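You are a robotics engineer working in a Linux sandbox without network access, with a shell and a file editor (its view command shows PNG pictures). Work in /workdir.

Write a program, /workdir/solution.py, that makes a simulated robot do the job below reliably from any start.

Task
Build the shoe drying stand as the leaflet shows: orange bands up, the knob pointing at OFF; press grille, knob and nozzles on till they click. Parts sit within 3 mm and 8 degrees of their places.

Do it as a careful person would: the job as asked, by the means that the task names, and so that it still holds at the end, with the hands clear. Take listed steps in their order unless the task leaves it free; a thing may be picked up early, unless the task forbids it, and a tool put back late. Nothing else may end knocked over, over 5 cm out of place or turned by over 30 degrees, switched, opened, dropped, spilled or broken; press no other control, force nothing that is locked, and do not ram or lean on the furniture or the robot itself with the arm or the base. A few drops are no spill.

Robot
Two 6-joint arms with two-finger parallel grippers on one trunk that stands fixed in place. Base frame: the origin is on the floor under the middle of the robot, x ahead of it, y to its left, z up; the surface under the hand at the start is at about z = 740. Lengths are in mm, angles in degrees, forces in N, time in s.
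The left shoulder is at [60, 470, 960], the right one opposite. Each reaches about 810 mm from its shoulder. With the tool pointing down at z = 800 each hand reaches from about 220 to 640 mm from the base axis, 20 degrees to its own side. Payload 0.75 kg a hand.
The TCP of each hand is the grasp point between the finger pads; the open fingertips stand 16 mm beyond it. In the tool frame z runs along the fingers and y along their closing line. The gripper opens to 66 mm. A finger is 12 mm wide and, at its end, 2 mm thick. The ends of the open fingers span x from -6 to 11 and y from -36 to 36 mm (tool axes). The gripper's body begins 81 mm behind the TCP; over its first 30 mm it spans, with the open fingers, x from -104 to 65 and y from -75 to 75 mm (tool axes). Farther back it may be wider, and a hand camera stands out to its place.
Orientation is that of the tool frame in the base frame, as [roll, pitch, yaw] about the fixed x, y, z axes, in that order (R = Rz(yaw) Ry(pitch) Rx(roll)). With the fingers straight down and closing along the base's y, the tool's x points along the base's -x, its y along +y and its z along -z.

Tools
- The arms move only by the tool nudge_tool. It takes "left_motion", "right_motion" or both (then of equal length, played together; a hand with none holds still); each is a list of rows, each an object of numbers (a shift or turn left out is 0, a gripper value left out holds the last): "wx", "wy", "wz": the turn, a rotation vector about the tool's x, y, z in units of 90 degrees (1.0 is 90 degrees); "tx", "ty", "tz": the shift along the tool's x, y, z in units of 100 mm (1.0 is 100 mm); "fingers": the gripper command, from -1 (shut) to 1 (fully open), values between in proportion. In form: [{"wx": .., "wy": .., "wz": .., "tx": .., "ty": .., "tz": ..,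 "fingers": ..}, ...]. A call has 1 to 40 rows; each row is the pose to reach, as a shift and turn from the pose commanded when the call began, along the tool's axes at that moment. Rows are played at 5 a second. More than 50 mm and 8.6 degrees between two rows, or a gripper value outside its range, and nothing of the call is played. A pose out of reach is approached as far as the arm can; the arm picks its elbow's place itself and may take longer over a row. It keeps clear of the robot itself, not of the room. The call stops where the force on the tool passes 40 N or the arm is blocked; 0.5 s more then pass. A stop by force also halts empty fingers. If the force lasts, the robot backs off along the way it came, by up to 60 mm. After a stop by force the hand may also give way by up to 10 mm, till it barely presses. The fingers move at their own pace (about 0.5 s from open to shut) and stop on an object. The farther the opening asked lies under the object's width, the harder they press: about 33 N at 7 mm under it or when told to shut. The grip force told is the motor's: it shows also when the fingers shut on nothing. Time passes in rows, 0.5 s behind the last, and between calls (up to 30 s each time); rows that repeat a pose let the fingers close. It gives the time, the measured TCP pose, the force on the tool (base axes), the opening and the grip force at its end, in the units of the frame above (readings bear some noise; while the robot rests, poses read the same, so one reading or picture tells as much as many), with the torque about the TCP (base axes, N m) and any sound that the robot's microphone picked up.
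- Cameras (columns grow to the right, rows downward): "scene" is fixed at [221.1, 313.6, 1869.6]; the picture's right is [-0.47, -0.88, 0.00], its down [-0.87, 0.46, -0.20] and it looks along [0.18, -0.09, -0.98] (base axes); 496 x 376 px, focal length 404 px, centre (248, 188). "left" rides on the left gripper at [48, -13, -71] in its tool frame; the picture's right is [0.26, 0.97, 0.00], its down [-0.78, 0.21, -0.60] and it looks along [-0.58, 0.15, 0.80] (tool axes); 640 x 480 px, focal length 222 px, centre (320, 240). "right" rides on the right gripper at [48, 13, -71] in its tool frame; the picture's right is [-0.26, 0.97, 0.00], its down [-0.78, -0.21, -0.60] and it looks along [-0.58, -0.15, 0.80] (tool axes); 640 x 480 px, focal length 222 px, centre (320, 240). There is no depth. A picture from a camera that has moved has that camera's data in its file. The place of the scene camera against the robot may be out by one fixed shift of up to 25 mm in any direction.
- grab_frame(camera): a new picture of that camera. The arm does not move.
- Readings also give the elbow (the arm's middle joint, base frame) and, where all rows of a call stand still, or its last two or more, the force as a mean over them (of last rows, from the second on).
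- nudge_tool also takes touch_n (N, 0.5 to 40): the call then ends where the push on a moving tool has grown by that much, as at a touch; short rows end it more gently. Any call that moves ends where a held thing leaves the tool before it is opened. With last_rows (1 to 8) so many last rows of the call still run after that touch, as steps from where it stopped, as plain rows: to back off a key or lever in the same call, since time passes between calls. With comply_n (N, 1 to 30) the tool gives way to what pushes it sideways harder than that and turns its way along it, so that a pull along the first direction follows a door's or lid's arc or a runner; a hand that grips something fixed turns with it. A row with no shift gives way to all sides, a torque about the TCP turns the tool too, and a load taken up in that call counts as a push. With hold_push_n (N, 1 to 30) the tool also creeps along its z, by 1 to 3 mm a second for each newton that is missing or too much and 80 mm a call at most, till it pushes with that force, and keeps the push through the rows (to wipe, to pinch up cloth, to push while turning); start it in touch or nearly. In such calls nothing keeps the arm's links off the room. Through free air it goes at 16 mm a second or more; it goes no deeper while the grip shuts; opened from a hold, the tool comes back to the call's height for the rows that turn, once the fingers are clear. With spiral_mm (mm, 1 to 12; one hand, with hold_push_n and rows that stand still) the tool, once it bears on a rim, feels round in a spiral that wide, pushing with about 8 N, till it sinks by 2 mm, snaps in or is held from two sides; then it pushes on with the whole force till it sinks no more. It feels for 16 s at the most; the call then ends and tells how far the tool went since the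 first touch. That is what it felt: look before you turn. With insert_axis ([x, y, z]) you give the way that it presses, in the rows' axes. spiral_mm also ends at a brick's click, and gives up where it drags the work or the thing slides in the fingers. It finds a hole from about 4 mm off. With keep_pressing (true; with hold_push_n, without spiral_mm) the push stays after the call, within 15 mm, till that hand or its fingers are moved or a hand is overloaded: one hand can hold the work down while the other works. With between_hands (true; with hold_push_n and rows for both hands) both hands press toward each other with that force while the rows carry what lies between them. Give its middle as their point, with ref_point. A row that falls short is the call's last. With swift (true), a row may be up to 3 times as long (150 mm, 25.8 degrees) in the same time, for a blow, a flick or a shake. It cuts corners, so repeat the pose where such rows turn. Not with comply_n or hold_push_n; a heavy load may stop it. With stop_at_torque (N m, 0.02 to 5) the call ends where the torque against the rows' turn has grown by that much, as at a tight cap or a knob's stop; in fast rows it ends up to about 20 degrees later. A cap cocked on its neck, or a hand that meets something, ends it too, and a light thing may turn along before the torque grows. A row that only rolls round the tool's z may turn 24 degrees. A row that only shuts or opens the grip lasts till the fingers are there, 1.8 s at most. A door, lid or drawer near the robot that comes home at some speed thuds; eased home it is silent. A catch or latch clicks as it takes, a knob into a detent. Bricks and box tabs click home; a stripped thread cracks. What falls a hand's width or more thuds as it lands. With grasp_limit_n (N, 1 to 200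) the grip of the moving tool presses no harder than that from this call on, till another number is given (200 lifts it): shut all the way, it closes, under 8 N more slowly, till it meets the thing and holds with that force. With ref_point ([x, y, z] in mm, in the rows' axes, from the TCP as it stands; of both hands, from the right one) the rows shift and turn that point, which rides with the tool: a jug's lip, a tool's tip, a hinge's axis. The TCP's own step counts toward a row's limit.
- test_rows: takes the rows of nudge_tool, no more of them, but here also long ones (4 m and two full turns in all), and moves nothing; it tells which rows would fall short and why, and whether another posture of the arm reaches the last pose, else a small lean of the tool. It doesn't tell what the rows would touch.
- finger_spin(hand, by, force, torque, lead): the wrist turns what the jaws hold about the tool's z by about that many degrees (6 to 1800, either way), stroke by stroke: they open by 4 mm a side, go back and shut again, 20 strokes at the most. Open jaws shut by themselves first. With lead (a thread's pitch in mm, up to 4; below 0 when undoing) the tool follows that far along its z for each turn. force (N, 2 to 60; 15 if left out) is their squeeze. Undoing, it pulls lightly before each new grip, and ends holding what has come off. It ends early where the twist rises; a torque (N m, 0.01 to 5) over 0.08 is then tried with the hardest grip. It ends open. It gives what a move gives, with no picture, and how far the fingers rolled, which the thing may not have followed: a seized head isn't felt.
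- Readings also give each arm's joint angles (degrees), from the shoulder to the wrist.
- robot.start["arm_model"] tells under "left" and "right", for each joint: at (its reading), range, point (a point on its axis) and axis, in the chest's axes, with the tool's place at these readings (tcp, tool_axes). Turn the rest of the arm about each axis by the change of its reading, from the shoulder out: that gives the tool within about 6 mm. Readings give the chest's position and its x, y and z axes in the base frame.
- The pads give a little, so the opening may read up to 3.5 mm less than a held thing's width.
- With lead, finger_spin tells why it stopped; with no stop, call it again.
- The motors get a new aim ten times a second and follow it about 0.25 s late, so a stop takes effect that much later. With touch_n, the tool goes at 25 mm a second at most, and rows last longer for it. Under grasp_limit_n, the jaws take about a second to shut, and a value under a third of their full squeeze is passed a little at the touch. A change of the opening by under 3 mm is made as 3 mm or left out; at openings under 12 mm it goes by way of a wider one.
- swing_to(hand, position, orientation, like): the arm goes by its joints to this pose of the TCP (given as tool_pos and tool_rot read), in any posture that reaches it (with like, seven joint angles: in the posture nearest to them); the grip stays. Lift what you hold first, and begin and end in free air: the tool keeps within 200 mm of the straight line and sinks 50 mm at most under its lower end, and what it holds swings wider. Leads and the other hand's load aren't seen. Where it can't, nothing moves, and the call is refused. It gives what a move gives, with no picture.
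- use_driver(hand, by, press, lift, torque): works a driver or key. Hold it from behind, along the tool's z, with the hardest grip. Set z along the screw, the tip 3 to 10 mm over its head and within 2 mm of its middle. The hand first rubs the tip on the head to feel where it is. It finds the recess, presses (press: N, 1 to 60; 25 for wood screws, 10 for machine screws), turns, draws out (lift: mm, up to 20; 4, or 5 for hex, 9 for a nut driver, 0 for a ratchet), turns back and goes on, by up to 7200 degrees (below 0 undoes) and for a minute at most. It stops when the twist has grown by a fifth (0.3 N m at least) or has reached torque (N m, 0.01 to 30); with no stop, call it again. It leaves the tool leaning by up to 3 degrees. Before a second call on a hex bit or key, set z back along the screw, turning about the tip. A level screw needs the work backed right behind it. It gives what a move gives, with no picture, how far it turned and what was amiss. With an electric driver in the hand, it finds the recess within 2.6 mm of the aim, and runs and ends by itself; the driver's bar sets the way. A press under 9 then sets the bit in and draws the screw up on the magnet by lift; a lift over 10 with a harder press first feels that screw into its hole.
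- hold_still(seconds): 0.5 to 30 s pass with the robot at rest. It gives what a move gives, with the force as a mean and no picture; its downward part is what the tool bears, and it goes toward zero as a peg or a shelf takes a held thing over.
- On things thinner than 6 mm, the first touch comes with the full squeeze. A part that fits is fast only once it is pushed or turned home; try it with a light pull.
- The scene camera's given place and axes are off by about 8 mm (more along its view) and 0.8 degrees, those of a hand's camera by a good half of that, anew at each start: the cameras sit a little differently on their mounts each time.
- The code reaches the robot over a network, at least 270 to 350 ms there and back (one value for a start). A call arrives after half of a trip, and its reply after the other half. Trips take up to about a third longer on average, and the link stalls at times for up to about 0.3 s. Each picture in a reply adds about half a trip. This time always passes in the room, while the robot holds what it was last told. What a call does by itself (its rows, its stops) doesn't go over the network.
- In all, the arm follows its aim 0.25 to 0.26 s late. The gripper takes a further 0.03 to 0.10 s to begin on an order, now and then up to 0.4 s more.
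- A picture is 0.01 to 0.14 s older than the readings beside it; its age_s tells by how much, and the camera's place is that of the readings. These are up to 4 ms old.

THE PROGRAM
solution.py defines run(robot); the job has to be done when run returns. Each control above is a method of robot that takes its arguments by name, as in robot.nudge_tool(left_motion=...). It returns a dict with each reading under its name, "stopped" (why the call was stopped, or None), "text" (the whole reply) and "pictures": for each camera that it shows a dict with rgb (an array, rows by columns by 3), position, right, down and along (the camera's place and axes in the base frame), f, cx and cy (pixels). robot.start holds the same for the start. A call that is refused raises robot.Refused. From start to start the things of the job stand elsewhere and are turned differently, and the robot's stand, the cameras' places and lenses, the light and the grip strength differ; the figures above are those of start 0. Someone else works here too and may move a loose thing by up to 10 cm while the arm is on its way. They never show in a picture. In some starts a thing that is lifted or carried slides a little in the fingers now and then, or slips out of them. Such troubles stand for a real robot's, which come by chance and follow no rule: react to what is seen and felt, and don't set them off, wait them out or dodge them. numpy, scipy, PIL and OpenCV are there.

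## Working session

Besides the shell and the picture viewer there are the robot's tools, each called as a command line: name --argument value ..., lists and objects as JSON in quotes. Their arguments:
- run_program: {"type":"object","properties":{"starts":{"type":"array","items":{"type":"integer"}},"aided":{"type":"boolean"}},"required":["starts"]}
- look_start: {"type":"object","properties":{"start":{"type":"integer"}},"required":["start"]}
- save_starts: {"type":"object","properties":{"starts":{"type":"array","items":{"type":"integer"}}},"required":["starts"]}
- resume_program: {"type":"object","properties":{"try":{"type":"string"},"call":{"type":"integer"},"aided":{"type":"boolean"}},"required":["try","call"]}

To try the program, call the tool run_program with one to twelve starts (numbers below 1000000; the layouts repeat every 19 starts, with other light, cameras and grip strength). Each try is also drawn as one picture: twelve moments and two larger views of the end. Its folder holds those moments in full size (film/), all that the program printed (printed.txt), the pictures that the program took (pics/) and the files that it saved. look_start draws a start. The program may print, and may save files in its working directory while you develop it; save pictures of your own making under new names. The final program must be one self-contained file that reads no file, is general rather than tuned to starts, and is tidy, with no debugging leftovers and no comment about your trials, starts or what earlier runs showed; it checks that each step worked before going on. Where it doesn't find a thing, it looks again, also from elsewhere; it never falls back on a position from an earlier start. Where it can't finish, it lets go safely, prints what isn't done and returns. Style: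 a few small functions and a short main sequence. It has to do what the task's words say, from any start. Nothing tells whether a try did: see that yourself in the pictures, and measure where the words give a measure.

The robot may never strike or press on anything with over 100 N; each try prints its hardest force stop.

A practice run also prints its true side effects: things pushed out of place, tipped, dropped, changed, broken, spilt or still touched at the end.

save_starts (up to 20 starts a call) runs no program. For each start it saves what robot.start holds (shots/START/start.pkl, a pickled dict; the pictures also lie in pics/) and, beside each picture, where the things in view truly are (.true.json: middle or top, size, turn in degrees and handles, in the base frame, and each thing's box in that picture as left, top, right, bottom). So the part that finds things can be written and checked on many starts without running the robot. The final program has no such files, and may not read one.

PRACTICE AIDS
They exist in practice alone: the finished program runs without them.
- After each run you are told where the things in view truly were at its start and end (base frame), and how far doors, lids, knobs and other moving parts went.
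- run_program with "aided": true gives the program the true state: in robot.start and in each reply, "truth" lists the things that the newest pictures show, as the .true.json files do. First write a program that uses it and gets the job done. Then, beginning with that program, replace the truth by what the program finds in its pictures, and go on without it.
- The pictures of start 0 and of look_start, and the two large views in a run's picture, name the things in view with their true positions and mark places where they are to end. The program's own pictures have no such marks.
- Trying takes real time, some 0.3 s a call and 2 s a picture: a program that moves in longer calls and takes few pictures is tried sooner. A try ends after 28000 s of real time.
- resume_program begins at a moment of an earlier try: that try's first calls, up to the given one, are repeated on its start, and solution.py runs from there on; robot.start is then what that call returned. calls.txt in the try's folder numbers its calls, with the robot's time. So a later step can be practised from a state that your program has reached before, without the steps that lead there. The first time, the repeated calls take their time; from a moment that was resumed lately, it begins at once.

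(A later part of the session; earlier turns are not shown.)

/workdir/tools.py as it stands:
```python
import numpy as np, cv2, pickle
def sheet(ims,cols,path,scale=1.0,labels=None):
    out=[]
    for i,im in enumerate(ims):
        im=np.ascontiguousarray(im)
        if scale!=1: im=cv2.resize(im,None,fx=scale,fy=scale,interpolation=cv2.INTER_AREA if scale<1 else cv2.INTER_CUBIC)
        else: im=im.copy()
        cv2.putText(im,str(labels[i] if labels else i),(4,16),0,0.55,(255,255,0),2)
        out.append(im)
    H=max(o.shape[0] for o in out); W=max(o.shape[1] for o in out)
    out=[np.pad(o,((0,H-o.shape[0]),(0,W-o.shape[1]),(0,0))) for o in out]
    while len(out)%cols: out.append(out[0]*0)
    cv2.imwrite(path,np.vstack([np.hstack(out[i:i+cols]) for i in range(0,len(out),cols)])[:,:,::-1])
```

```bash
cd /workdir && cat src/i_work.py dev/head.py dev/e6.py rep2.py
```

```text
# ---------------------------------------------------------------- the work

# How a part is led in: its tilt, and how far it starts toward the side that is tilted down.
HOOKS = {FILTER: (8, -3), GRILLE: (10, 3.5), KNOB: (18, 5), CUP: (10, 3), SHORT_TUBE: (10, 3), LONG_TUBE: (10, 3),
         CEDAR: (10, -3), NOZZLE: (12, 3.5)}
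ASIDES = (0, 0, 1.2, -1.2, 0, 2.2, -2.2, 0.6, -0.6, 3.2, -3.2, 1.6, -1.6, 0)
# The parts that click, and how far over home they begin to resist.
SNUG = {GRILLE: 1.5, KNOB: 1, NOZZLE: 6}


class Builder:
    """What the arms do on the table."""

    def __init__(self, robot):
        self.arms, self.table, self.rounds, self.origin = [Arm(robot, side) for side in REST], None, 0, None
        self.pushes_due = {seat: 3 * (seat.kind in SNUG) for seat in SEATS}

    def obstacles(self, arm):
        return self.table.things(arm.held) if self.table else []

    def travel(self, arm, tool, **more):
        load = carry(arm.grip, arm.held.kind.corners) if arm.held else None
        arm.follow(route(arm.model, arm.tool, tool, arm.gap if arm.held else OPEN, self.obstacles(arm), load), **more)

    def rest(self, arm):
        if math.dist(arm.tool[:3, 3], REST[arm.side][:3, 3]) > 80:
            self.travel(arm, REST[arm.side])

    def look_around(self):
        """Takes pictures of the whole table, from other places in each round."""
        views, aside = [], carry(spin(140 * self.rounds), np.array([35 * (self.rounds > 0), 0, 0]))
        self.rounds += 1
        for arm, other in (self.arms, self.arms[::-1]):
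            self.rest(other)
            for *place, heading, lean, roll in OUTLOOKS[arm.side]:
                tools = np.array([shifted(pointing(heading, lean, roll), place + aside + UP * lift) for lift in range(0, 160, 20)])
                with suppress(Trouble):
                    self.travel(arm, tools[np.argmax(hand_clearance(tools, OPEN, self.obstacles(arm)) > 30)], fingers=1.0)
                    views.append(arm.look())
        return views

    def survey(self):
        for arm in self.arms[::-1]:
            arm.swing(REST[arm.side])
        self.table = Table(self.look_around())

    def choose(self, seat):
        """The part for a seat: one that is on it already, else the one that leaves the shortest ways."""
        table = self.table
        if table.missing(seat.kind):
            table.take_stock(self.look_around(), seat)
        parts = table.parts(seat.kind)
        if not parts:
            raise Trouble(f"no {seat.kind.name} is in sight")
        ways = [[math.dist(table.seat_pose(other)[:2, 3], part.middle[:2]) ** 2 for part in parts] for other in table.open_seats(seat.kind)]
        return next((part for part in parts if table.on_seat(part, seat)), parts[linear_sum_assignment(ways)[1][0]])

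    def next_move(self, part, seat):
        table = self.table
        move = plan(self.arms, part, table.seat_pose(seat, 8), table.things(part), table.spots)
        note("=====", part.kind.name, move.arm.side, move.final, move.cost, angle(-(part.pose @ move.grasp)[:3, 2], UP), angle(-(move.goal @ move.grasp)[:3, 2], UP))
        if not np.isfinite(move.cost):
            raise Trouble(f"no grasp of the {part.kind.name} leads to its place")
        return move

    def lose(self, part, why):
        self.table.loose.remove(part)
        raise Trouble(f"the {part.kind.name} {why}")

    def pick(self, move):
        arm, part, kind = move.arm, move.part, move.part.kind
        self.rest(self.arms[arm is self.arms[0]])
        self.travel(arm, shifted(part.pose @ move.grasp, UP * HOVER), fingers=gripper_value(opening(kind)))
        for height in (25, 0):
            view, turns = arm.look(), kind is KNOB or abs(part.pose[2, 2]) < 0.9
            part.put(part.pose, (0, 0, 10 * turns, 5, 5, 0))
            fit([view], [part], (6, 4, 2), self.table.things())
            note("refit", part.error[2:5], support([view], part, self.table.things()))
            if support([view], part, self.table.things()) < 0.2 or np.linalg.norm(part.error[2:5]) > 10:
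                self.lose(part, "is not where it was")
            arm.glide(shifted(part.pose @ move.grasp, UP * height), speed=0.3 + height / 100)
            arm.home_in(shifted(part.pose @ move.grasp, UP * height), 2.2, 2)
        miss = (arm.tool - part.pose @ move.grasp)[:3, 3]
        arm.set_fingers(0)
        note("closed", miss, arm.gap)
        if not arm.pinches(kind):
            self.lose(part, "was missed by the fingers")
        grip = inverse(arm.tool) @ part.pose
        arm.held, arm.grip, self.origin = part, shifted(grip, (0, -carry(grip, kind.middle)[1], 0)), part.pose

    def measure_grip(self, arm):
        """Finds how the part sits between the fingers, also if it has slid; gives the picture."""
        view, part, things = arm.look(), arm.held, self.obstacles(arm)
        if not arm.pinches(part.kind):
            raise Trouble(f"the {part.kind.name} has slipped")
        best = -1, arm.grip
        for slide, pivot in product((0, -6, 6), (0, -12, 12, -25, 25)):
            part.put(shifted(arm.tool @ pose(turn=(0, pivot, 0)) @ arm.grip, UP * slide),
                     (1.5, 5, 1.5 + 3 * (part.kind is KNOB), 3, 1.5, 3), arm.tool)
            fit([view], [part], (10, 7, 5, 3, 2), things)
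            score = support([view], part, things) - 0.06 * bool(slide or pivot)
            best = max(best, (score, inverse(arm.tool) @ part.pose), key=lambda pair: pair[0])
            if score > 0.55:
                break
        change = best[1] @ inverse(arm.grip)
        note("in hand", turn_of(change), change[:3, 3], best[0], slide, pivot)
        arm.grip = best[1]
        return view

    def let_go(self, arm):
        """Opens the fingers round the part, rises and gives a picture of it."""
        kind, arm.held = arm.held.kind, None
        arm.set_fingers(opening(kind))
        self.travel(arm, shifted(arm.tool, UP * HOVER))
        return arm.look()

    def put_down(self, arm, where):
        part = arm.held
        self.travel(arm, shifted(where @ inverse(arm.grip), UP * 30))
        self.measure_grip(arm)
        arm.glide(shifted(where @ inverse(arm.grip), -UP), speed=0.25)
        part.put(shifted(where, (arm.tool @ arm.grip - where)[:3, 3] * (1, 1, 0)))
        view = self.let_go(arm)
        fit([view], [part], (8, 5, 3, 2), self.table.things())
        note("rests", part.error[2:5], support([view], part, self.table.things()))

    def hook_pose(self, arm, seat, turn, way, height, share=1.0, back=1.0, aside=0.0):
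        """The tool's pose that holds the part at a height over the mouth, with shares of its hook's tilt and start."""
        (tilt, start), across = HOOKS[seat.kind], np.cross(UP, way)
        foot = self.table.seat_pose(seat, seat.mouth - seat.home + height) @ turn
        return nudged(foot, np.r_[share * tilt * across, back * start * way + aside * across]) @ inverse(arm.grip)

    def tilt_way(self, arm, seat, turn):
        """The way to tilt the part: toward the shoulder, along which the arm is stiff, if there is room for that."""
        inward, swings = (arm.model.shoulder - self.table.seat_pose(seat))[:3, 3] * (1, 1, 0), np.arange(-180, 180, 20)
        ways = [carry(spin(swing), inward / np.linalg.norm(inward)) for swing in swings]
        tools = np.array([self.hook_pose(arm, seat, turn, way, -3) for way in ways])
        room = hand_clearance(tools, arm.gap, self.obstacles(arm))
        costs = np.minimum(strain(arm.model.joints_for(tools)), 50) + np.maximum(6 - room, 0) + 4 * np.sin(np.radians(swings)) ** 2
        note("tilt", swings[costs.argmin()], costs.min(), room[costs.argmin()])
        return ways[costs.argmin()]

    def lead_in(self, arm, seat, turn):
        """Hooks the tilted part over the rim of its seat and rights it, each time a little aside, till it is in."""
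        def foot():
            d = (arm.tool @ arm.grip - self.table.seat_pose(seat, seat.mouth - seat.home))[:3, 3]
            return np.array([d @ way, d @ np.cross(UP, way), d[2]]).round(1)

        way = self.tilt_way(arm, seat, turn)
        at = partial(self.hook_pose, arm, seat, turn, way)
        for aside in ASIDES:
            self.travel(arm, at(26))
            self.table.refit_stand([self.measure_grip(arm)])
            arm.glide(at(7, aside=aside), speed=0.3)
            a = foot()
            arm.glide(at(-1, aside=aside), at(-3.5, 1, -0.1, aside), speed=0.1)
            b = foot()
            arm.glide(at(-5, 0.5, -0.1, aside), at(-7, 0, 0, aside), speed=0.2)
            note("HOOK", seat.kind.name, aside, a, b, foot(), "IN" if foot()[2] < -3.2 else "FAIL")
            if (arm.tool @ arm.grip)[2, 3] < TABLE + seat.mouth - 3.2:
                return
            arm.glide(shifted(arm.tool, UP * 14), speed=0.4)
        raise Trouble(f"the {seat.kind.name} does not go in")

    def push_home(self, arm, seat):
        def proud():
            return (arm.tool @ arm.grip)[2, 3] - TABLE - seat.home

        snaps = arm.snaps
        arm.glide(shifted(arm.tool, -UP * max(proud() - SNUG.get(seat.kind, 0), 0)), speed=0.2)
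        note("down", proud())
        for force in (16, 22, 27, 32, 32) if seat.kind in SNUG else (5, 10, 16):
            arm.press(force)
            note("pressed", force, arm.snaps > snaps, proud())
            if arm.snaps > snaps if seat.kind in SNUG else proud() < 2:
                return

    def put_on(self, part, seat):
        """Brings a part to its seat, by way of other spots if need be, presses it home and looks at it."""
        for _ in range(6):
            move = self.next_move(part, seat)
            self.pick(move)
            if move.final:
                break
            self.put_down(move.arm, move.goal)
        else:
            raise Trouble(f"the {part.kind.name} cannot be brought to its place")
        arm, snaps = move.arm, move.arm.snaps
        if not self.table.on_seat(part, seat):
            self.lead_in(arm, seat, inverse(self.table.seat_pose(seat, 8)) @ move.goal)
        self.origin = None
        with suppress(Trouble):
            self.push_home(arm, seat)
        self.pushes_due[seat] = 0 if arm.snaps > snaps else max(self.pushes_due[seat] - 1, 0)
        part.put(arm.tool @ arm.grip)
        view = self.let_go(arm)
        self.table.loose.remove(part)
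        self.table.find_on_seat([view], seat)

    def free_hands(self):
        """After trouble: puts back what is still held, opens the hands and draws them up."""
        for arm in self.arms:
            if arm.held and arm.pinches(arm.held.kind) and self.origin is not None:
                with suppress(Trouble):
                    arm.glide(shifted(arm.tool, UP * 30))
                    self.put_down(arm, self.origin)
            if arm.held:
                self.table.loose.remove(arm.held)
                arm.held = None
            with suppress(Trouble):
                arm.set_fingers(max(arm.gap + 16, 50))
                arm.glide(raised(arm.model, arm.tool, min(arm.tool[2, 3] + 90, 1060)))
                if arm.stopped:
                    arm.swing(tool_reading(arm.reply, arm.side))

    def mount(self, seat):
        """Goes on till a part is seen home on the seat."""
        table = self.table
        for _ in range(8):
            try:
                part = self.choose(seat)
                aside, up, turn = table.off_seat(part, seat)
                if aside < 3.5 and up < 2.8 and turn < 7 and not self.pushes_due[seat]:
                    table.loose.remove(part)
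                    table.seated[seat] = Thing(seat.kind, table.seat_pose(seat))
                    return
                self.put_on(part, seat)
                if any(arm.stopped for arm in self.arms):
                    self.free_hands()
            except Trouble as trouble:
                note("TROUBLE", trouble)
                print(f"Trying again: {trouble}.")
                self.free_hands()
        raise Trouble(f"a {seat.kind.name} could not be fitted")


def run(robot):
    builder, done = Builder(robot), 0
    try:
        builder.survey()
        for seat in SEATS:
            builder.mount(seat)
            done += 1
        print("The stand is built.")
    except Trouble as trouble:
        print(f"Stopped: {trouble}. Not fitted: {', '.join(seat.kind.name for seat in SEATS[done:])}.")
    for arm in builder.arms:
        with suppress(Trouble):
            builder.rest(arm)

import pickle, glob, time
np.set_printoptions(linewidth=200, suppress=True, precision=2)
ALLK={k.name:k for k in (CUP,CEDAR,FILTER,KNOB,GRILLE,SHORT_TUBE,LONG_TUBE,NOZZLE,STAND,LEAFLET)}
class Recorder:
    def __init__(self, robot):
        self.robot, self.start, self.Refused, self.n = robot, robot.start, robot.Refused, 0; self.t = 0
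        self.f = open('rec.pkl', 'wb'); pickle.dump(robot.start, self.f)
    def __getattr__(self, name):
        def call(**kw):
            r = getattr(self.robot, name)(**kw); self.n += 1; self.t = r.get('t') or self.t
            x = ' | '.join(l for l in r['text'].split('\n') if not l.startswith(('left_', 'right_', 'chest', 't:')) and 'joints allow' not in l)
            if x and name != 'grab_frame': note('   >>', x[:300])
            pickle.dump((name, kw, r), self.f); self.f.flush()
            return r
        return call
REC = [None]; LOG = [None]
def note(*a):
    r = REC[0]
    if LOG[0] is None: LOG[0] = open('log.txt', 'w')
    print(*((r.n, 't%.0f' % r.t) if r else ()), *(('%.2f' % x) if isinstance(x, float) else x for x in a), flush=True, file=LOG[0])
main = run
# variants: tilt, approach (z, bias), legs of (z, tilt share, bias)
V = {GRILLE: {'A': (10, 3, [(0, 1, 2.5), (-3.5, 1, 0)], [(-5, .5, -.5), (-7, 0, 0)]),
              'B': (12, 5, [(1, 1, 5), (0.5, 1, -3)], [(-2.5, .7, -2.5), (-7, 0, -.5)]),
              'C': (14, 3.5, [(3, 1, 3), (0, 1, -2), (-2, 1, -3)], [(-4.5, .5, -2), (-7, 0, -.5)]),
              'D': (12, 1.5, [(1, 1, 1), (-3, 1, -1.5)], [(-5, .5, -1), (-7, 0, 0)])},
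     KNOB: {'A': (18, 3, [(0, 1, 2.5), (-3.5, 1, 0)], [(-5, .5, -.5), (-7, 0, 0)]),
            'B': (20, 5.5, [(-1.5, 1, 5.5), (-2, 1, -3.5)], [(-4.5, .7, -2.5), (-7, 0, -.5)]),
            'C': (27, 5.5, [(-1, 1, 5), (-2, 1, -3.5)], [(-4.5, .7, -2.5), (-7, 0, -.5)]),
            'D': (27, 2, [(0, 1, 1.8), (-3.5, 1, -1.5)], [(-5, .5, -1), (-7, 0, 0)])}}
old_lead = Builder.lead_in
def lead_in(self, arm, seat, turn):
    if seat.kind not in V: return old_lead(self, arm, seat, turn)
    def foot():
        d = (arm.tool @ arm.grip - self.table.seat_pose(seat, seat.mouth - seat.home))[:3, 3]
        return np.array([d @ way, d @ np.cross(UP, way), d[2]]).round(1)
    way = self.tilt_way(arm, seat, turn)
    at = partial(self.hook_pose, arm, seat, turn, way)
    for i, aside in enumerate((0, 1, -1, 0, 1.7, -1.7, 0, 0, 0, 0, 0)):
        for name, (tilt, bias, hook, right) in V[seat.kind].items():
            HOOKS[seat.kind] = (tilt, 1)
            self.travel(arm, at(26, 1, bias))
            self.table.refit_stand([self.measure_grip(arm)])
            arm.glide(at(7, 1, bias, aside), speed=0.3); a = foot()
            arm.glide(*(at(*leg, aside) for leg in hook), speed=0.1); b = foot()
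            arm.glide(*(at(*leg, aside) for leg in right), speed=0.2); c = foot()
            note("HOOK", seat.kind.name, name, aside, a, b, c, "IN" if c[2] < -3.2 else "FAIL")
            if i >= 7 and c[2] < -3.2: return
            arm.glide(shifted(arm.tool, UP * 14), speed=0.4)
    raise Trouble('no')
Builder.lead_in = lead_in
def run(robot):
    REC[0] = Recorder(robot); b = Builder(REC[0]); b.survey()
    for i in (1, 2): b.mount(SEATS[i])
import sys,glob,re,collections
for d in sorted(glob.glob('/workdir/runs/%s*'%sys.argv[1])):
    R=collections.defaultdict(str)
    for l in open(d+'/log.txt'):
        m=re.search(r'HOOK (\D+) (\w+) (\S+) .*(IN|FAIL)',l)
        if m: R[m[1][:3]+m[2]]+='+' if m[4]=='IN' else '.'
        if 'TROUBLE' in l or 'tilt' in l or '=====' in l: R['x']+=' '.join(l.split()[2:])[:50]+'; '
    print(d.split('/')[-1],' '.join('%s %s'%kv for kv in R.items() if kv[0]!='x'),'\n    ',R['x'][:500])
```

```bash
cd /workdir && grep -E "HOOK|TROUBLE|=====|tilt|pressed|down|on seat|>>" runs/015_start0/log.txt | cut -c1-170 | head -90
```

```text
39 t112 ===== grille left True 0.25 0.00 0.00
46 t155 tilt -180 0.00 6.61
52 t174 HOOK grille A 0 [ 3.4 -0.2  7.3] [ 1.9 -0.1 -2.1] [ 3.3 -0.1 -0.6] FAIL
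58 t186 HOOK grille B 0 [5.6 1.2 7.6] [ 0.4 -0.5  2. ] [ 0.8 -0.1 -5.6] IN
64 t199 HOOK grille C 0 [ 4.4 -0.5  7.5] [ 0.8  0.7 -1.1] [ 1.1  0.4 -6. ] IN
70 t210 HOOK grille D 0 [3.6 0.  7.6] [ 0.7  0.3 -1.8] [2.7 0.3 0.3] FAIL
76 t222 HOOK grille A 1 [4.3 1.  6.6] [ 2.8  0.4 -2.1] [ 1.1  0.1 -5.2] IN
82 t233 HOOK grille B 1 [5.7 1.  7.2] [ 0.3 -0.1  2.3] [ 0.5  0.2 -5.9] IN
88 t246 HOOK grille C 1 [3.5 1.6 6.5] [ 0.5 -0.  -0.9] [ 0.7  0.4 -5.8] IN
94 t258 HOOK grille D 1 [2.2 0.4 6.8] [ 1.8  0.6 -1.4] [ 1.6  0.9 -3.6] IN
100 t269 HOOK grille A -1 [ 3.6 -1.7  6.9] [ 2.1 -1.1 -0.8] [ 3.6 -0.8  0.7] FAIL
106 t282 HOOK grille B -1 [ 4.9 -1.7  6.8] [-1.6 -1.9  2.8] [ 0.3 -1.6 -5.6] IN
112 t294 HOOK grille C -1 [ 4.2 -1.6  7.2] [ 0.4 -0.7 -0.2] [ 0.3 -0.5 -5.1] IN
118 t306 HOOK grille D -1 [ 3.  -1.6  7.3] [ 1.4 -1.2 -1.3] [ 3.1 -0.7 -0.9] FAIL
124 t318 HOOK grille A 0 [ 4.8 -0.1  8. ] [ 2.2 -0.1 -2. ] [3.6 0.2 0.6] FAIL
130 t330 HOOK grille B 0 [6.4 0.1 8. ] [ 0.4 -0.3  2.1] [ 0.6 -0.4 -6.3] IN
136 t343 HOOK grille C 0 [ 5.5 -0.1  6.8] [-0.4 -0.1  0.6] [ 0.1 -0.1 -6.8] IN
142 t354 HOOK grille D 0 [ 2.4 -0.9  7.9] [-0.3 -0.3 -2.4] [ 3.4 -0.8  0.4] FAIL
148 t366 HOOK grille A 1.70 [4.  0.7 7.4] [ 3.3  1.2 -1.8] [3.7 2.  1. ] FAIL
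154 t378 HOOK grille B 1.70 [5.5 1.2 6.8] [0.2 0.3 1.6] [ 1.4  1.3 -2.4] FAIL
160 t391 HOOK grille C 1.70 [4.4 0.7 7. ] [ 0.8 -0.1 -0.5] [3.7 0.6 0.2] FAIL
166 t403 HOOK grille D 1.70 [2.2 1.4 8.1] [1.9 1.4 0.6] [ 3.5  1.4 -0.1] FAIL
172 t414 HOOK grille A -1.70 [ 3.9 -3.   7.2] [ 4.2 -1.9 -0.7] [ 5.  -1.7  0.3] FAIL
178 t426 HOOK grille B -1.70 [ 5.9 -2.4  7.4] [ 0.4 -2.   2.6] [ 3.1 -1.3  0.3] FAIL
184 t439 HOOK grille C -1.70 [ 6.4 -2.3  7.8] [-0.1 -0.9  0.1] [ 3.7 -2.   0.3] FAIL
190 t451 HOOK grille D -1.70 [ 2.2 -2.4  7.6] [ 2.  -1.3  0.8] [ 4.1 -1.3  0.3] FAIL
196 t462 HOOK grille A 0 [ 5.3 -1.2  8.4] [ 3.6 -0.7 -1.2] [ 4.  -0.9  0.4] FAIL
202 t474 HOOK grille B 0 [ 6.  -0.9  8.3] [ 0.4 -0.5  1.2] [ 0.8 -0.7 -6.5] IN
208 t487 HOOK grille C 0 [ 4.5 -1.   6.8] [ 0.1 -0.6 -0.6] [ 3.4 -0.9  0.3] FAIL
214 t498 HOOK grille D 0 [ 2.3 -1.   6. ] [-0.1 -0.7 -2.5] [ 2.6 -1.1  0.4] FAIL
220 t510 HOOK grille A 0 [4.1 0.5 6.7] [ 3.3 -0.7 -1.5] [ 3.8 -0.5  0.3] FAIL
226 t522 HOOK grille B 0 [ 6.5 -1.   7.2] [-0.1 -0.5  1.4] [ 0.7 -0.4 -6.6] IN
227 t523 down 1.73
229 t527    >> heard: snap
229 t527 pressed 16 True 0.44
232 t530 on seat [0.8  0.79 0.78] [0.65 0.68 0.08]
232 t530 ===== knob left True 0.01 0.00 0.00
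238 t543 tilt 160 0.73 5.74
243 t556 HOOK knob A 0 [4.5 0.6 8.4] [ 1.8  0.6 -0.7] [3.8 1.1 0.3] FAIL
249 t569 HOOK knob B 0 [ 5.5 -0.3  7.8] [-0.4 -0.  -1.7] [-0.1  0.4 -6.6] IN
255 t585 HOOK knob C 0 [ 6.3 -1.   8.7] [ 0.1  0.1 -0.6] [-0.   0.7 -6.7] IN
261 t600 HOOK knob D 0 [4.5 0.3 8.6] [ 0.2  0.1 -1.4] [-0.2  0.3 -6.2] IN
267 t613 HOOK knob A 1 [ 2.8  0.5 10.1] [ 2.1  1.4 -0.1] [3.1 2.  0.6] FAIL
273 t627 HOOK knob B 1 [ 4.8 -0.1  6.1] [-0.6  0.1 -1.4] [-0.4  0.4 -6.2] IN
279 t642 HOOK knob C 1 [5.4 0.8 8.7] [-0.3  0.3 -1.7] [-0.5  0.3 -6.8] IN
285 t657 HOOK knob D 1 [1.6 1.5 8.3] [ 0.7  0.9 -0.4] [2.8 1.2 0.3] FAIL
291 t670 HOOK knob A -1 [ 3.8 -0.6  9.1] [ 2.8 -0.8 -0. ] [ 3.6 -1.1  0.7] FAIL
297 t684 HOOK knob B -1 [ 6.1 -0.7  8.5] [-0.2 -0.6  1. ] [-0.1 -0.  -6.7] IN
303 t700 HOOK knob C -1 [ 6.5 -0.9  7.3] [-0.3 -0.5  0.4] [-0.4  0.1 -6.7] IN
309 t715 HOOK knob D -1 [ 2.9 -0.2  8.5] [-0.2 -0.1 -2.2] [-0.3 -0.1 -7.4] IN
315 t728 HOOK knob A 0 [3.3 0.2 7.8] [ 2.  -0.1  0.1] [3.6 0.3 0.7] FAIL
321 t742 HOOK knob B 0 [ 5.6 -0.1  7.1] [-0.2  0.4 -1.4] [-0.1  0.5 -7. ] IN
327 t757 HOOK knob C 0 [ 6.8 -0.7  7.6] [-0.3  0.1 -0.9] [-0.2 -0.2 -7.7] IN
333 t773 HOOK knob D 0 [1.9 0.7 8. ] [ 2.  -0.4 -0.1] [3.1 1.2 0.8] FAIL
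339 t786 HOOK knob A 1.70 [4.5 2.6 8.1] [2.5 2.2 0.2] [3.4 2.3 0.4] FAIL
345 t800 HOOK knob B 1.70 [8.  1.5 9.7] [-0.7  0.4 -1.4] [-0.7  0.  -6.8] IN
351 t815 HOOK knob C 1.70 [5.2 1.9 6.5] [-0.2  0.7 -0.8] [-0.3  0.3 -7.3] IN
357 t830 HOOK knob D 1.70 [3.1 2.5 9.1] [ 0.9  1.5 -0.1] [3.6 2.5 1. ] FAIL
363 t844 HOOK knob A -1.70 [ 4.  -2.3  9.1] [ 2.6 -1.8  0.1] [ 2.9 -1.5  0.6] FAIL
369 t857 HOOK knob B -1.70 [ 6.3 -1.1  7.7] [ 0.3 -2.6  1. ] [ 1.8 -0.2  0.6] FAIL
375 t873 HOOK knob C -1.70 [ 6.8 -1.8  9.4] [-0.8 -3.3  1.7] [ 2.7 -2.2  0.4] FAIL
381 t888 HOOK knob D -1.70 [ 1.6 -2.4  8.3] [ 2.3 -2.3  0.3] [ 3.4 -2.1  1. ] FAIL
387 t901 HOOK knob A 0 [3.  1.  8.1] [ 2.9 -0.1 -0.3] [3.8 0.5 0.6] FAIL
393 t915 HOOK knob B 0 [ 6.3 -0.1  9.4] [-0.6  0.1 -1. ] [-0.3  0.3 -7.2] IN
399 t931 HOOK knob C 0 [ 7.  -0.1  8.3] [-0.1  0.  -0.8] [-0.6  0.3 -6.1] IN
405 t946 HOOK knob D 0 [ 2.8 -0.5  7.5] [ 0.2  0.4 -1.7] [-0.2  0.5 -7.1] IN
411 t959 HOOK knob A 0 [ 3.7 -0.1  5.1] [ 2.4 -0.2  0. ] [3.6 0.5 0.9] FAIL
417 t973 HOOK knob B 0 [7.3 0.7 8.5] [-0.5  0.4 -0.4] [-0.1  0.3 -7.4] IN
418 t974 down 3.35
419 t976    >> heard: snap
420 t978 pressed 16 True 0.19
423 t981 on seat [0.71 0.69 0.35 0.31] [ 0.22 -0.64  0.67]
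```

```bash
cd /workdir && grep -E "HOOK|TROUBLE|=====|tilt|pressed|down|on seat|>>" runs/015_start7/log.txt | cut -c1-170 | head -70
```

```text
39 t110 ===== grille left True 1.19 21.00 21.00
46 t152 tilt 0 0.00 6.63
51 t165 HOOK grille A 0 [ 3.2 -0.2  7.5] [ 0.5  0.1 -3.5] [-0.1  0.2 -7.4] IN
57 t177 HOOK grille B 0 [ 4.6 -0.5  7.2] [-0.3  0.6 -1.4] [-0.7  0.3 -7. ] IN
63 t189 HOOK grille C 0 [ 3.2 -1.1  7.3] [-0.1  0.6 -2.7] [-0.2  0.3 -7.1] IN
69 t200 HOOK grille D 0 [ 0.3 -2.2  6.9] [-0.2 -3.5 -0.2] [-0.4 -3.2 -3.6] IN
75 t212 HOOK grille A 1 [2.5 0.9 7.4] [ 0.4  0.9 -3.6] [ 0.2  0.5 -6.6] IN
81 t224 HOOK grille B 1 [ 4.6 -0.2  7.7] [-0.3  0.7 -1.5] [-0.4  0.3 -6.8] IN
87 t235 HOOK grille C 1 [3.4 0.5 6.9] [-0.   0.3 -2.5] [-0.2  0.2 -6.7] IN
93 t247 HOOK grille D 1 [1.9 0.3 6.5] [-0.1  0.3 -3.4] [-0.1  0.4 -6.7] IN
99 t258 HOOK grille A -1 [ 2.6 -1.8  7.2] [ 1.4 -3.8 -0.3] [-0.1 -2.6 -2.4] FAIL
105 t270 HOOK grille B -1 [ 4.1 -1.2  6.9] [-0.4 -0.  -0.3] [-0.2  0.  -6.9] IN
111 t282 HOOK grille C -1 [ 3.1 -1.5  7.1] [-0.5 -0.  -2.4] [-0.7  0.3 -6.5] IN
117 t294 HOOK grille D -1 [ 1.2 -1.   8.5] [-0.1 -2.5  0.4] [-0.7 -2.2 -2.9] FAIL
123 t306 HOOK grille A 0 [2.6 0.2 7.4] [ 0.6  0.3 -3. ] [-0.3  0.2 -7. ] IN
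129 t317 HOOK grille B 0 [ 4.8 -0.2  6.4] [-0.5  0.3 -0.1] [-0.5  0.1 -7. ] IN
135 t329 HOOK grille C 0 [3.2 0.1 6.7] [-0.  -0.  -2.8] [-0.2  0.2 -7.1] IN
141 t341 HOOK grille D 0 [ 1.4 -0.1  7. ] [-0.4 -0.2 -2.9] [-0.6  0.2 -6.8] IN
147 t352 HOOK grille A 1.70 [2.9 1.5 7.1] [-0.2  0.7 -3.4] [-0.6  0.3 -6.5] IN
153 t364 HOOK grille B 1.70 [4.9 1.  8.2] [-0.3  0.5 -0.9] [-0.2  0.7 -6.8] IN
159 t376 HOOK grille C 1.70 [3.2 0.8 7.2] [-0.2  0.7 -2.4] [-0.6  0.6 -6.8] IN
165 t387 HOOK grille D 1.70 [2.3 1.3 6.9] [ 0.2  0.8 -3.1] [-0.1  0.7 -7.2] IN
171 t399 HOOK grille A -1.70 [ 3.1 -1.6  7.3] [ 1.8 -2.9 -1.8] [ 0.3 -2.2 -1.9] FAIL
177 t410 HOOK grille B -1.70 [ 4.1 -1.5  6.9] [ 0.5 -0.9  0.5] [-0.3  0.  -6.9] IN
183 t422 HOOK grille C -1.70 [3.7 0.6 7.5] [-0.  -0.4 -2.6] [-0.4 -0.1 -7. ] IN
189 t434 HOOK grille D -1.70 [ 0.9 -1.6  7. ] [ 0.4 -2.7  0.1] [-0.2 -2.1 -2.6] FAIL
195 t445 HOOK grille A 0 [3.  0.6 5.7] [ 0.5 -0.1 -3.1] [-0.8  0.3 -6.8] IN
201 t457 HOOK grille B 0 [ 4.9 -0.2  7.3] [ 0.1  0.  -1.5] [ 0.  -0.3 -7.3] IN
207 t469 HOOK grille C 0 [3.2 0.3 7. ] [-0.7 -0.2 -2.5] [-0.5 -0.1 -7.1] IN
213 t480 HOOK grille D 0 [1.8 0.5 6.6] [-0.4 -0.1 -3.1] [-0.4  0.3 -7.4] IN
219 t491 HOOK grille A 0 [2.5 0.2 7.3] [-0.1  0.  -4.1] [-0.5 -0.1 -7.3] IN
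220 t492 down 1.18
222 t496 pressed 16 False 1.06
223 t499    >> heard: snap
224 t500 pressed 22 True 0.14
227 t503 on seat [0.8  0.79 0.53] [ 0.55 -0.58  0.48]
227 t503 ===== knob left True 0.13 12.00 12.00
233 t516 tilt 160 0.57 6.13
238 t531 HOOK knob A 0 [5.1 2.2 8.5] [ 0.5  0.1 -2.4] [ 0.4  0.  -8.2] IN
244 t545 HOOK knob B 0 [6.2 0.9 8.9] [ 0.1  0.1 -1.9] [-0.2 -0.2 -7.5] IN
250 t560 HOOK knob C 0 [6.5 1.  9.5] [-0.   0.3 -2.3] [-0.6  0.4 -8. ] IN
256 t575 HOOK knob D 0 [2.5 1.2 9. ] [ 0.2  0.7 -2.9] [-0.4  0.5 -7.5] IN
262 t587 HOOK knob A 1 [3.2 1.  8.8] [ 1.1  0.4 -1. ] [-0.1  0.6 -7.5] IN
268 t601 HOOK knob B 1 [ 8.4  1.8 10.7] [ 0.   0.3 -2.3] [-0.6  0.3 -8. ] IN
274 t616 HOOK knob C 1 [5.7 0.7 9.1] [ 0.2  0.4 -0.7] [-0.7  0.6 -8.3] IN
280 t631 HOOK knob D 1 [2.9 0.5 8.8] [ 0.1  0.4 -2.7] [-0.5  0.4 -7.5] IN
286 t644 HOOK knob A -1 [ 4.3 -1.1  8.6] [ 1.7 -0.7  0.7] [-0.2  0.5 -7.7] IN
292 t657 HOOK knob B -1 [ 6.7 -1.   8.3] [ 0.5 -2.1  0.7] [ 1.8 -1.4 -0.2] FAIL
298 t672 HOOK knob C -1 [ 6.1 -1.6  9.2] [-0.7 -2.3  1.4] [ 1.9 -0.3 -0.4] FAIL
304 t687 HOOK knob D -1 [ 3.3 -0.3  9.1] [ 1.8 -0.9 -0.5] [-0.1  0.5 -8.1] IN
310 t700 HOOK knob A 0 [4.7 1.1 8.8] [ 0.4  0.2 -2. ] [ 0.1  0.4 -7.8] IN
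316 t714 HOOK knob B 0 [5.4 0.3 8.6] [-0.3  0.4 -2.2] [-0.5  0.4 -7.7] IN
322 t729 HOOK knob C 0 [ 5.8 -0.9  8.2] [-0.1 -0.5  0.7] [-1.   0.7 -7.5] IN
328 t744 HOOK knob D 0 [ 2.6 -1.1  9.6] [-0.1  0.5 -1.7] [-0.6  0.2 -7.5] IN
334 t757 HOOK knob A 1.70 [3.9 2.8 9.1] [ 0.6  1.1 -1.5] [-0.1  0.  -7.6] IN
340 t770 HOOK knob B 1.70 [7.4 3.8 9.8] [-0.1  0.4 -1.9] [-0.3  0.3 -7.9] IN
346 t786 HOOK knob C 1.70 [5.9 1.4 9.4] [-0.1  0.4 -2.3] [-0.8  0.6 -7.1] IN
352 t800 HOOK knob D 1.70 [1.9 1.6 8. ] [ 0.1  0.5 -2.4] [-0.5  0.5 -7.6] IN
358 t813 HOOK knob A -1.70 [ 3.1 -1.3  7.3] [ 1.4 -2.1 -0.4] [ 1.9 -1.3 -0.5] FAIL
364 t827 HOOK knob B -1.70 [ 5.9 -1.2  8.9] [-1.  -3.2  1.1] [ 1.  -1.8 -0.1] FAIL
370 t842 HOOK knob C -1.70 [ 5.2 -2.1  8.6] [-0.1 -3.8  1.3] [ 1.6 -2.5  0.1] FAIL
376 t857 HOOK knob D -1.70 [ 1.6 -1.7  9.4] [ 1.1 -1.9  0.9] [ 2.  -0.9 -0.1] FAIL
382 t870 HOOK knob A 0 [ 3.8 -0.   8.4] [ 1.   0.2 -2. ] [-0.3  0.2 -7.4] IN
388 t884 HOOK knob B 0 [ 4.8 -0.3  8.3] [-0.3  0.3 -1.8] [-0.6  0.1 -6.4] IN
394 t899 HOOK knob C 0 [5.1 0.  8.3] [-0.3  0.4 -1.3] [-0.8  0.4 -7.5] IN
400 t913 HOOK knob D 0 [2.1 0.4 8.9] [-0.1  0.7 -2.7] [-0.5  0.4 -8. ] IN
406 t926 HOOK knob A 0 [3.3 1.1 8.5] [ 0.9 -0.1 -0.7] [-0.2 -0.1 -7.5] IN
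407 t927 down 3.37
409 t931 pressed 16 False 0.16
410 t933    >> heard: snap
```

```bash
cd /workdir && grep -E "HOOK|TROUBLE|=====|tilt|pressed|down|on seat|>>|stand|in hand|closed" runs/015_start1/log.txt | awk '{ if ($0 ~ /HOOK grille/) {print} else print }' | cut -c1-150 | sed -n '1,400p' | awk 'NR>85' | grep -vE "^[0-9]+ t[0-9]+ (stand|in hand)" | head -90
```

```text
214 t509 HOOK grille D 0 [1.5 0.7 8.7] [-0.4 -0.1 -0. ] [ 0.2 -0.3 -6.1] IN
220 t521 HOOK grille A 0 [ 2.9 -0.2  9.4] [1.8 0.5 0.3] [2.1 0.2 0.9] FAIL
226 t534 HOOK grille B 0 [5.6 0.1 9.6] [-0.2 -0.3  1.1] [-0.2  0.  -5.9] IN
227 t535 down 2.35
229 t539 pressed 16 False 2.35
230 t541    >> heard: snap
231 t543 pressed 22 True 1.14
234 t546 on seat [0.8  0.79 0.79] [0.29 0.67 0.15]
234 t546 ===== knob right False 2.20 12.00 12.00
243 t572 closed [0.33 0.27 1.38] 26.40
249 t583 ===== knob left True 0.65 21.00 21.00
256 t606 closed [ 0.53 -1.22  2.94] 25.90
256 t606 tilt -20 1.99 8.28
261 t619 HOOK knob A 0 [ 4.4 -1.3  8.6] [ 1.9  1.3 -3.6] [ 1.8  1.2 -6.6] IN
267 t634 HOOK knob B 0 [5.  0.6 9.2] [ 0.6 -0.3 -2.2] [ 0.6  0.5 -5.5] IN
273 t651 HOOK knob C 0 [ 6.8 -0.8  8.3] [ 0.1 -0.1 -2.2] [ 0.   0.5 -4.1] IN
279 t669 HOOK knob D 0 [ 2.6 -1.   8.1] [-1.1 -0.8  1.2] [-3.   0.5  0.1] FAIL
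285 t686 HOOK knob A 1 [3.2 0.8 9.1] [ 0.4  0.6 -0.4] [-0.1  0.3 -4.4] IN
291 t704 HOOK knob B 1 [5.5 2.  6.8] [ 0.5  0.1 -3.7] [ 0.9  0.8 -7.6] IN
293 t708    >> stops so far: 1, the hardest at 40 N | stopped in row 5 (left hand): the force on the tool passed its limit at 40 N (the readings are f
293 t708 TROUBLE the left arm was stopped: stopped in row 5 (left hand): the force on the tool passed its limit at 40 N (the readings are from after t
294 t710    >> stops so far: 1, the hardest at 40 N
295 t715    >> stops so far: 1, the hardest at 40 N
297 t718    >> stops so far: 1, the hardest at 40 N
298 t719    >> stops so far: 1, the hardest at 40 N
299 t721    >> stops so far: 1, the hardest at 40 N
301 t723    >> stops so far: 1, the hardest at 40 N
302 t726    >> stops so far: 1, the hardest at 40 N
303 t727    >> stops so far: 1, the hardest at 40 N
304 t728    >> stops so far: 1, the hardest at 40 N
305 t729    >> stops so far: 1, the hardest at 40 N
305 t729 ===== knob left True 0.79 12.00 12.00
306 t733    >> stops so far: 1, the hardest at 40 N
308 t736    >> stops so far: 1, the hardest at 40 N
309 t737    >> stops so far: 1, the hardest at 40 N
310 t739    >> stops so far: 1, the hardest at 40 N
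312 t741    >> stops so far: 1, the hardest at 40 N
313 t743    >> stops so far: 1, the hardest at 40 N
313 t743 closed [-0.21 -1.52  2.85] 26.40
313 t743 tilt -20 1.07 8.56
314 t747    >> stops so far: 1, the hardest at 40 N
316 t750    >> stops so far: 1, the hardest at 40 N
317 t752    >> stops so far: 1, the hardest at 40 N
318 t757    >> stops so far: 1, the hardest at 40 N
318 t757 HOOK knob A 0 [ 3.  -0.7  9.8] [ 1.8 -1.5 -2.4] [-0.1  0.4 -5. ] IN
319 t758    >> stops so far: 1, the hardest at 40 N
320 t761    >> stops so far: 1, the hardest at 40 N
322 t763    >> stops so far: 1, the hardest at 40 N
323 t766    >> stops so far: 1, the hardest at 40 N
324 t771    >> stops so far: 1, the hardest at 40 N
324 t771 HOOK knob B 0 [ 5.9 -0.   7.1] [-2.6  0.4 -1.1] [-0.3 -0.6 -6.2] IN
325 t772    >> stops so far: 1, the hardest at 40 N
326 t775    >> stops so far: 1, the hardest at 40 N
328 t778    >> stops so far: 1, the hardest at 40 N
329 t781    >> stops so far: 1, the hardest at 40 N
330 t787    >> stops so far: 1, the hardest at 40 N
330 t787 HOOK knob C 0 [ 4.8 -1.1  9.5] [-4.1 -0.5 -1.8] [-2.8  0.9 -2.5] FAIL
331 t788    >> stops so far: 1, the hardest at 40 N
332 t792    >> stops so far: 1, the hardest at 40 N
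334 t795    >> stops so far: 1, the hardest at 40 N
335 t798    >> stops so far: 1, the hardest at 40 N
336 t804    >> stops so far: 1, the hardest at 40 N
336 t804 HOOK knob D 0 [ 2.3 -1.8  8.2] [-3.7 -3.3  2.3] [-2.3  1.3 -2.5] FAIL
337 t805    >> stops so far: 1, the hardest at 40 N
338 t808    >> stops so far: 1, the hardest at 40 N
340 t813    >> stops so far: 1, the hardest at 40 N
341 t816    >> stops so far: 1, the hardest at 40 N
342 t820    >> stops so far: 1, the hardest at 40 N
342 t820 HOOK knob A 1 [ 2.7 -0.5  8.2] [ 0.5 -1.2  1.6] [-1.3 -0.7 -2.1] FAIL
343 t822    >> stops so far: 1, the hardest at 40 N
344 t824    >> stops so far: 1, the hardest at 40 N
346 t827    >> stops so far: 1, the hardest at 40 N
347 t830    >> stops so far: 1, the hardest at 40 N
348 t835    >> stops so far: 1, the hardest at 40 N
348 t835 HOOK knob B 1 [4.9 1.5 8.8] [-3.4 -2.4  2.8] [-2.6 -1.2  0. ] FAIL
349 t836    >> stops so far: 1, the hardest at 40 N
350 t839    >> stops so far: 1, the hardest at 40 N
352 t842    >> stops so far: 1, the hardest at 40 N
353 t845    >> stops so far: 1, the hardest at 40 N
354 t850    >> stops so far: 1, the hardest at 40 N
354 t850 HOOK knob C 1 [ 4.5 -0.5  7.7] [-0.5  0.  -0.9] [ 0.3  0.4 -7.4] IN
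355 t852    >> stops so far: 1, the hardest at 40 N
356 t854    >> stops so far: 2, the hardest at 40 N | stopped in row 5 (left hand): the force on the tool passed its limit at 40 N (the readings are f
356 t854 TROUBLE the left arm was stopped: stopped in row 5 (left hand): the force on the tool passed its limit at 40 N (the readings are from after t
357 t856    >> stops so far: 2, the hardest at 40 N
358 t863    >> stops so far: 2, the hardest at 40 N
360 t866    >> left hand out of reach, approached as far as the arm can: row 7 (row 7: the arm would meet the robot's body; short by 4.0 mm and 0.0 de
361 t868    >> the left wrist leant on something, up to 7 N | stops so far: 2, the hardest at 40 N
362 t870    >> the left wrist leant on something, up to 7 N | stops so far: 2, the hardest at 40 N
363 t871    >> stops so far: 2, the hardest at 40 N
```

```bash
cd /workdir && sed -i 's/and .joints allow. not in l)/and "joints allow" not in l and not l.startswith("stops so far"))/' dev/head.py && grep -n "stops so far" dev/head.py; cat lib.py | head -80; cat t18.py; grep -vE "stops so far: ., the hardest at 4. N$" runs/015_start1/log.txt | sed -n '/^285 /,/^296 /p' | cut -c1-400
```

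```text
12:            x = ' | '.join(l for l in r['text'].split('\n') if not l.startswith(('left_', 'right_', 'chest', 't:')) and "joints allow" not in l and not l.startswith("stops so far"))
import os; os.environ['OMP_NUM_THREADS']='1'; os.environ['OPENBLAS_NUM_THREADS']='1'
import glob,pickle,json,time,sys
open('/workdir/build.py','w').write(''.join(open(f).read() for f in sorted(glob.glob('/workdir/src/*.py'))))
from build import *
from tools import sheet
cv2.setNumThreads(1)
np.set_printoptions(linewidth=220,suppress=True,precision=2)
KINDS={'drip cup':CUP,'short air tube':SHORT_TUBE,'long air tube':LONG_TUBE,'cedar insert':CEDAR,'air filter':FILTER,'air nozzle':NOZZLE,'drying stand base':STAND}
def survey_views(k):
    d=pickle.load(open(glob.glob('/workdir/runs/00[78]_start%d/log.pkl'%k)[0],'rb'))
    rigs={'left':ArmModel(d['start'],'left'),'right':ArmModel(d['start'],'right')}
    return rigs,[View(l['pic'],rigs[l['hand']],66) for l in d['log'][1:]]
def truth(k):
    out={}
    for f in glob.glob('/workdir/shots/%d/pics/000_*.true.json'%k):
        for t in json.load(open(f))['things']:
            kind=KINDS[t['name']]; c=np.array(t['centre'],float)
            if kind is NOZZLE: P=pose((c[0],c[1],TABLE+20.5),(0,0,t['yaw']))@pose(turn=(0,90,0))@pose(-kind.middle)
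            else: P=pose((c[0],c[1],TABLE),(0,0,t['yaw']))
            out[tuple(c)]=Thing(kind,P)
    return list(out.values())
def draw(view,things,s=1.0,edges=False,crop=None):
    im=cv2.resize(np.clip(view.rgb,0,255).astype(np.uint8),None,fx=s,fy=s,interpolation=cv2.INTER_CUBIC)
    pt=lambda U:(((U+.5)*s-.5)*16).astype(np.int32)
    cs=cv2.findContours(view.clear,cv2.RETR_LIST,cv2.CHAIN_APPROX_SIMPLE)[0]
    cv2.polylines(im,[pt(c) for c in cs],True,(255,0,255),1,cv2.LINE_AA,4)
    for t in things:
        if edges:
            S=sight(view,t,2,things)
            if S:
                for u in pt(S.pixels): cv2.circle(im,tuple(map(int,u)),14,(255,0,0),-1,cv2.LINE_AA,4)
        for P,c in t.kind.patches:
            U,z=view.project(carry(t.pose,P))
            if (z>15).sum()>3: cv2.polylines(im,[cv2.convexHull(pt(U[z>15]))],True,(0,255,0),1,cv2.LINE_AA,4)
    if crop: im=im[int(crop[1]*s):int(crop[3]*s),int(crop[0]*s):int(crop[2]*s)]
    return im
ALLK={k.name:k for k in (CUP,CEDAR,FILTER,KNOB,GRILLE,SHORT_TUBE,LONG_TUBE,NOZZLE,STAND,LEAFLET)}
class FakeRobot:
    def __init__(self,k): self.start=pickle.load(open(f'/workdir/shots/{k}/start.pkl','rb'))
def world(k):
    w=pickle.load(open(f'/workdir/worlds/{k}.pkl','rb')); r=FakeRobot(k); arms=[Arm(r,h) for h in('left','right')]
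    for a in arms: a.model.correct(w['cal'][a.side])
    return arms,[Thing(ALLK[n],P) for n,P in w['things']]
def load_rec(path):
    f=open(glob.glob('/workdir/runs/%s*/rec.pkl'%path)[0],'rb'); start=pickle.load(f); calls=[]
    while True:
        try: calls.append(pickle.load(f))
        except Exception: break
    return start,calls
def rec_views(path,k,cal=None):
    """views by call number (1-based) with the world's calibration"""
    start,calls=load_rec(path); arms,T=world(k); models={a.side:a.model for a in arms}; gap={'left':66,'right':66}; V={}
    for i,(n,kw,r) in enumerate(calls,1):
        for h in gap:
            if h+'_finger_gap' in r: gap[h]=r[h+'_finger_gap']
        if n=='grab_frame' and kw['camera']!='scene': h=kw['camera']; V[i]=View(r['pictures'][h],models[h],gap[h])
    return V,T,calls,arms
def zoom(view,point,mm,things=(),px=420,marks=()):
    u,z=view.project(point); r=mm*view.focal/z; s=px/(2*r)
    M=np.array([[s,0,px/2-s*u[0]],[0,s,px/2-s*u[1]]]); im=cv2.warpAffine(np.clip(view.rgb,0,255).astype(np.uint8),M,(px,px),flags=cv2.INTER_CUBIC)
    pt=lambda U:((U@M[:,:2].T+M[:,2])*16).astype(np.int32)
    for t in things:
        for P,c in t.kind.patches:
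            U,z=view.project(carry(t.pose,P))
            if (z>15).sum()>3: cv2.polylines(im,[cv2.convexHull(pt(U[z>15]))],True,(0,255,0),1,cv2.LINE_AA,4)
    for P in marks: cv2.polylines(im,[pt(view.project(P)[0])],True,(0,255,255),1,cv2.LINE_AA,4)
    return im
class Replay:
    """plays back a recorded run to the same program"""
    def __init__(self,path):
        self.start,self.calls=load_rec(path); self.n=0; self.Refused=RuntimeError; self.t=0
    def __getattr__(self,name):
        def call(**kw):
            n,k,r=self.calls[self.n]; self.n+=1; assert n==name,(self.n,n,name); self.t=r.get('t',self.t); return r
        return call
import build as _b
_b.note=note=lambda *a: None
from lib import *
start,calls=load_rec(sys.argv[1])
for n in range(int(sys.argv[2]),int(sys.argv[3])+1):
    name,kw,r=calls[n-1]
    if name=='grab_frame': print(n,'look'); continue
    h='left' if 'left_motion' in kw or kw.get('hand')=='left' else 'right'; rows=kw.get(h+'_motion',[{}])
    print(n,name,h,len(rows),np.array([rows[-1].get(k,0) for k in('tx','ty','tz')])*100,np.array([rows[-1].get(k,0) for k in('wx','wy','wz')])*90,r[h+'_tool_pos'],r[h+'_joint angles'],r[h+'_wrist_force'],r['stopped'])
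285 t686 HOOK knob A 1 [3.2 0.8 9.1] [ 0.4  0.6 -0.4] [-0.1  0.3 -4.4] IN
288 t693 in hand [-0.02  1.83 -0.33] [ 1.01 -0.5  -0.99] 0.63 0 0
288 t693 stand [-0.15 -0.02 -0.36] 0.73
291 t704 HOOK knob B 1 [5.5 2.  6.8] [ 0.5  0.1 -3.7] [ 0.9  0.8 -7.6] IN
293 t708    >> stops so far: 1, the hardest at 40 N | stopped in row 5 (left hand): the force on the tool passed its limit at 40 N (the readings are from after the stop); the commanded pose is now the measured one
293 t708 TROUBLE the left arm was stopped: stopped in row 5 (left hand): the force on the tool passed its limit at 40 N (the readings are from after the stop); the commanded pose is now the measured one
296 t715 in hand [ 0.08 -1.84  1.18] [-0.35 -0.08  0.13] 0.61 0 0
```

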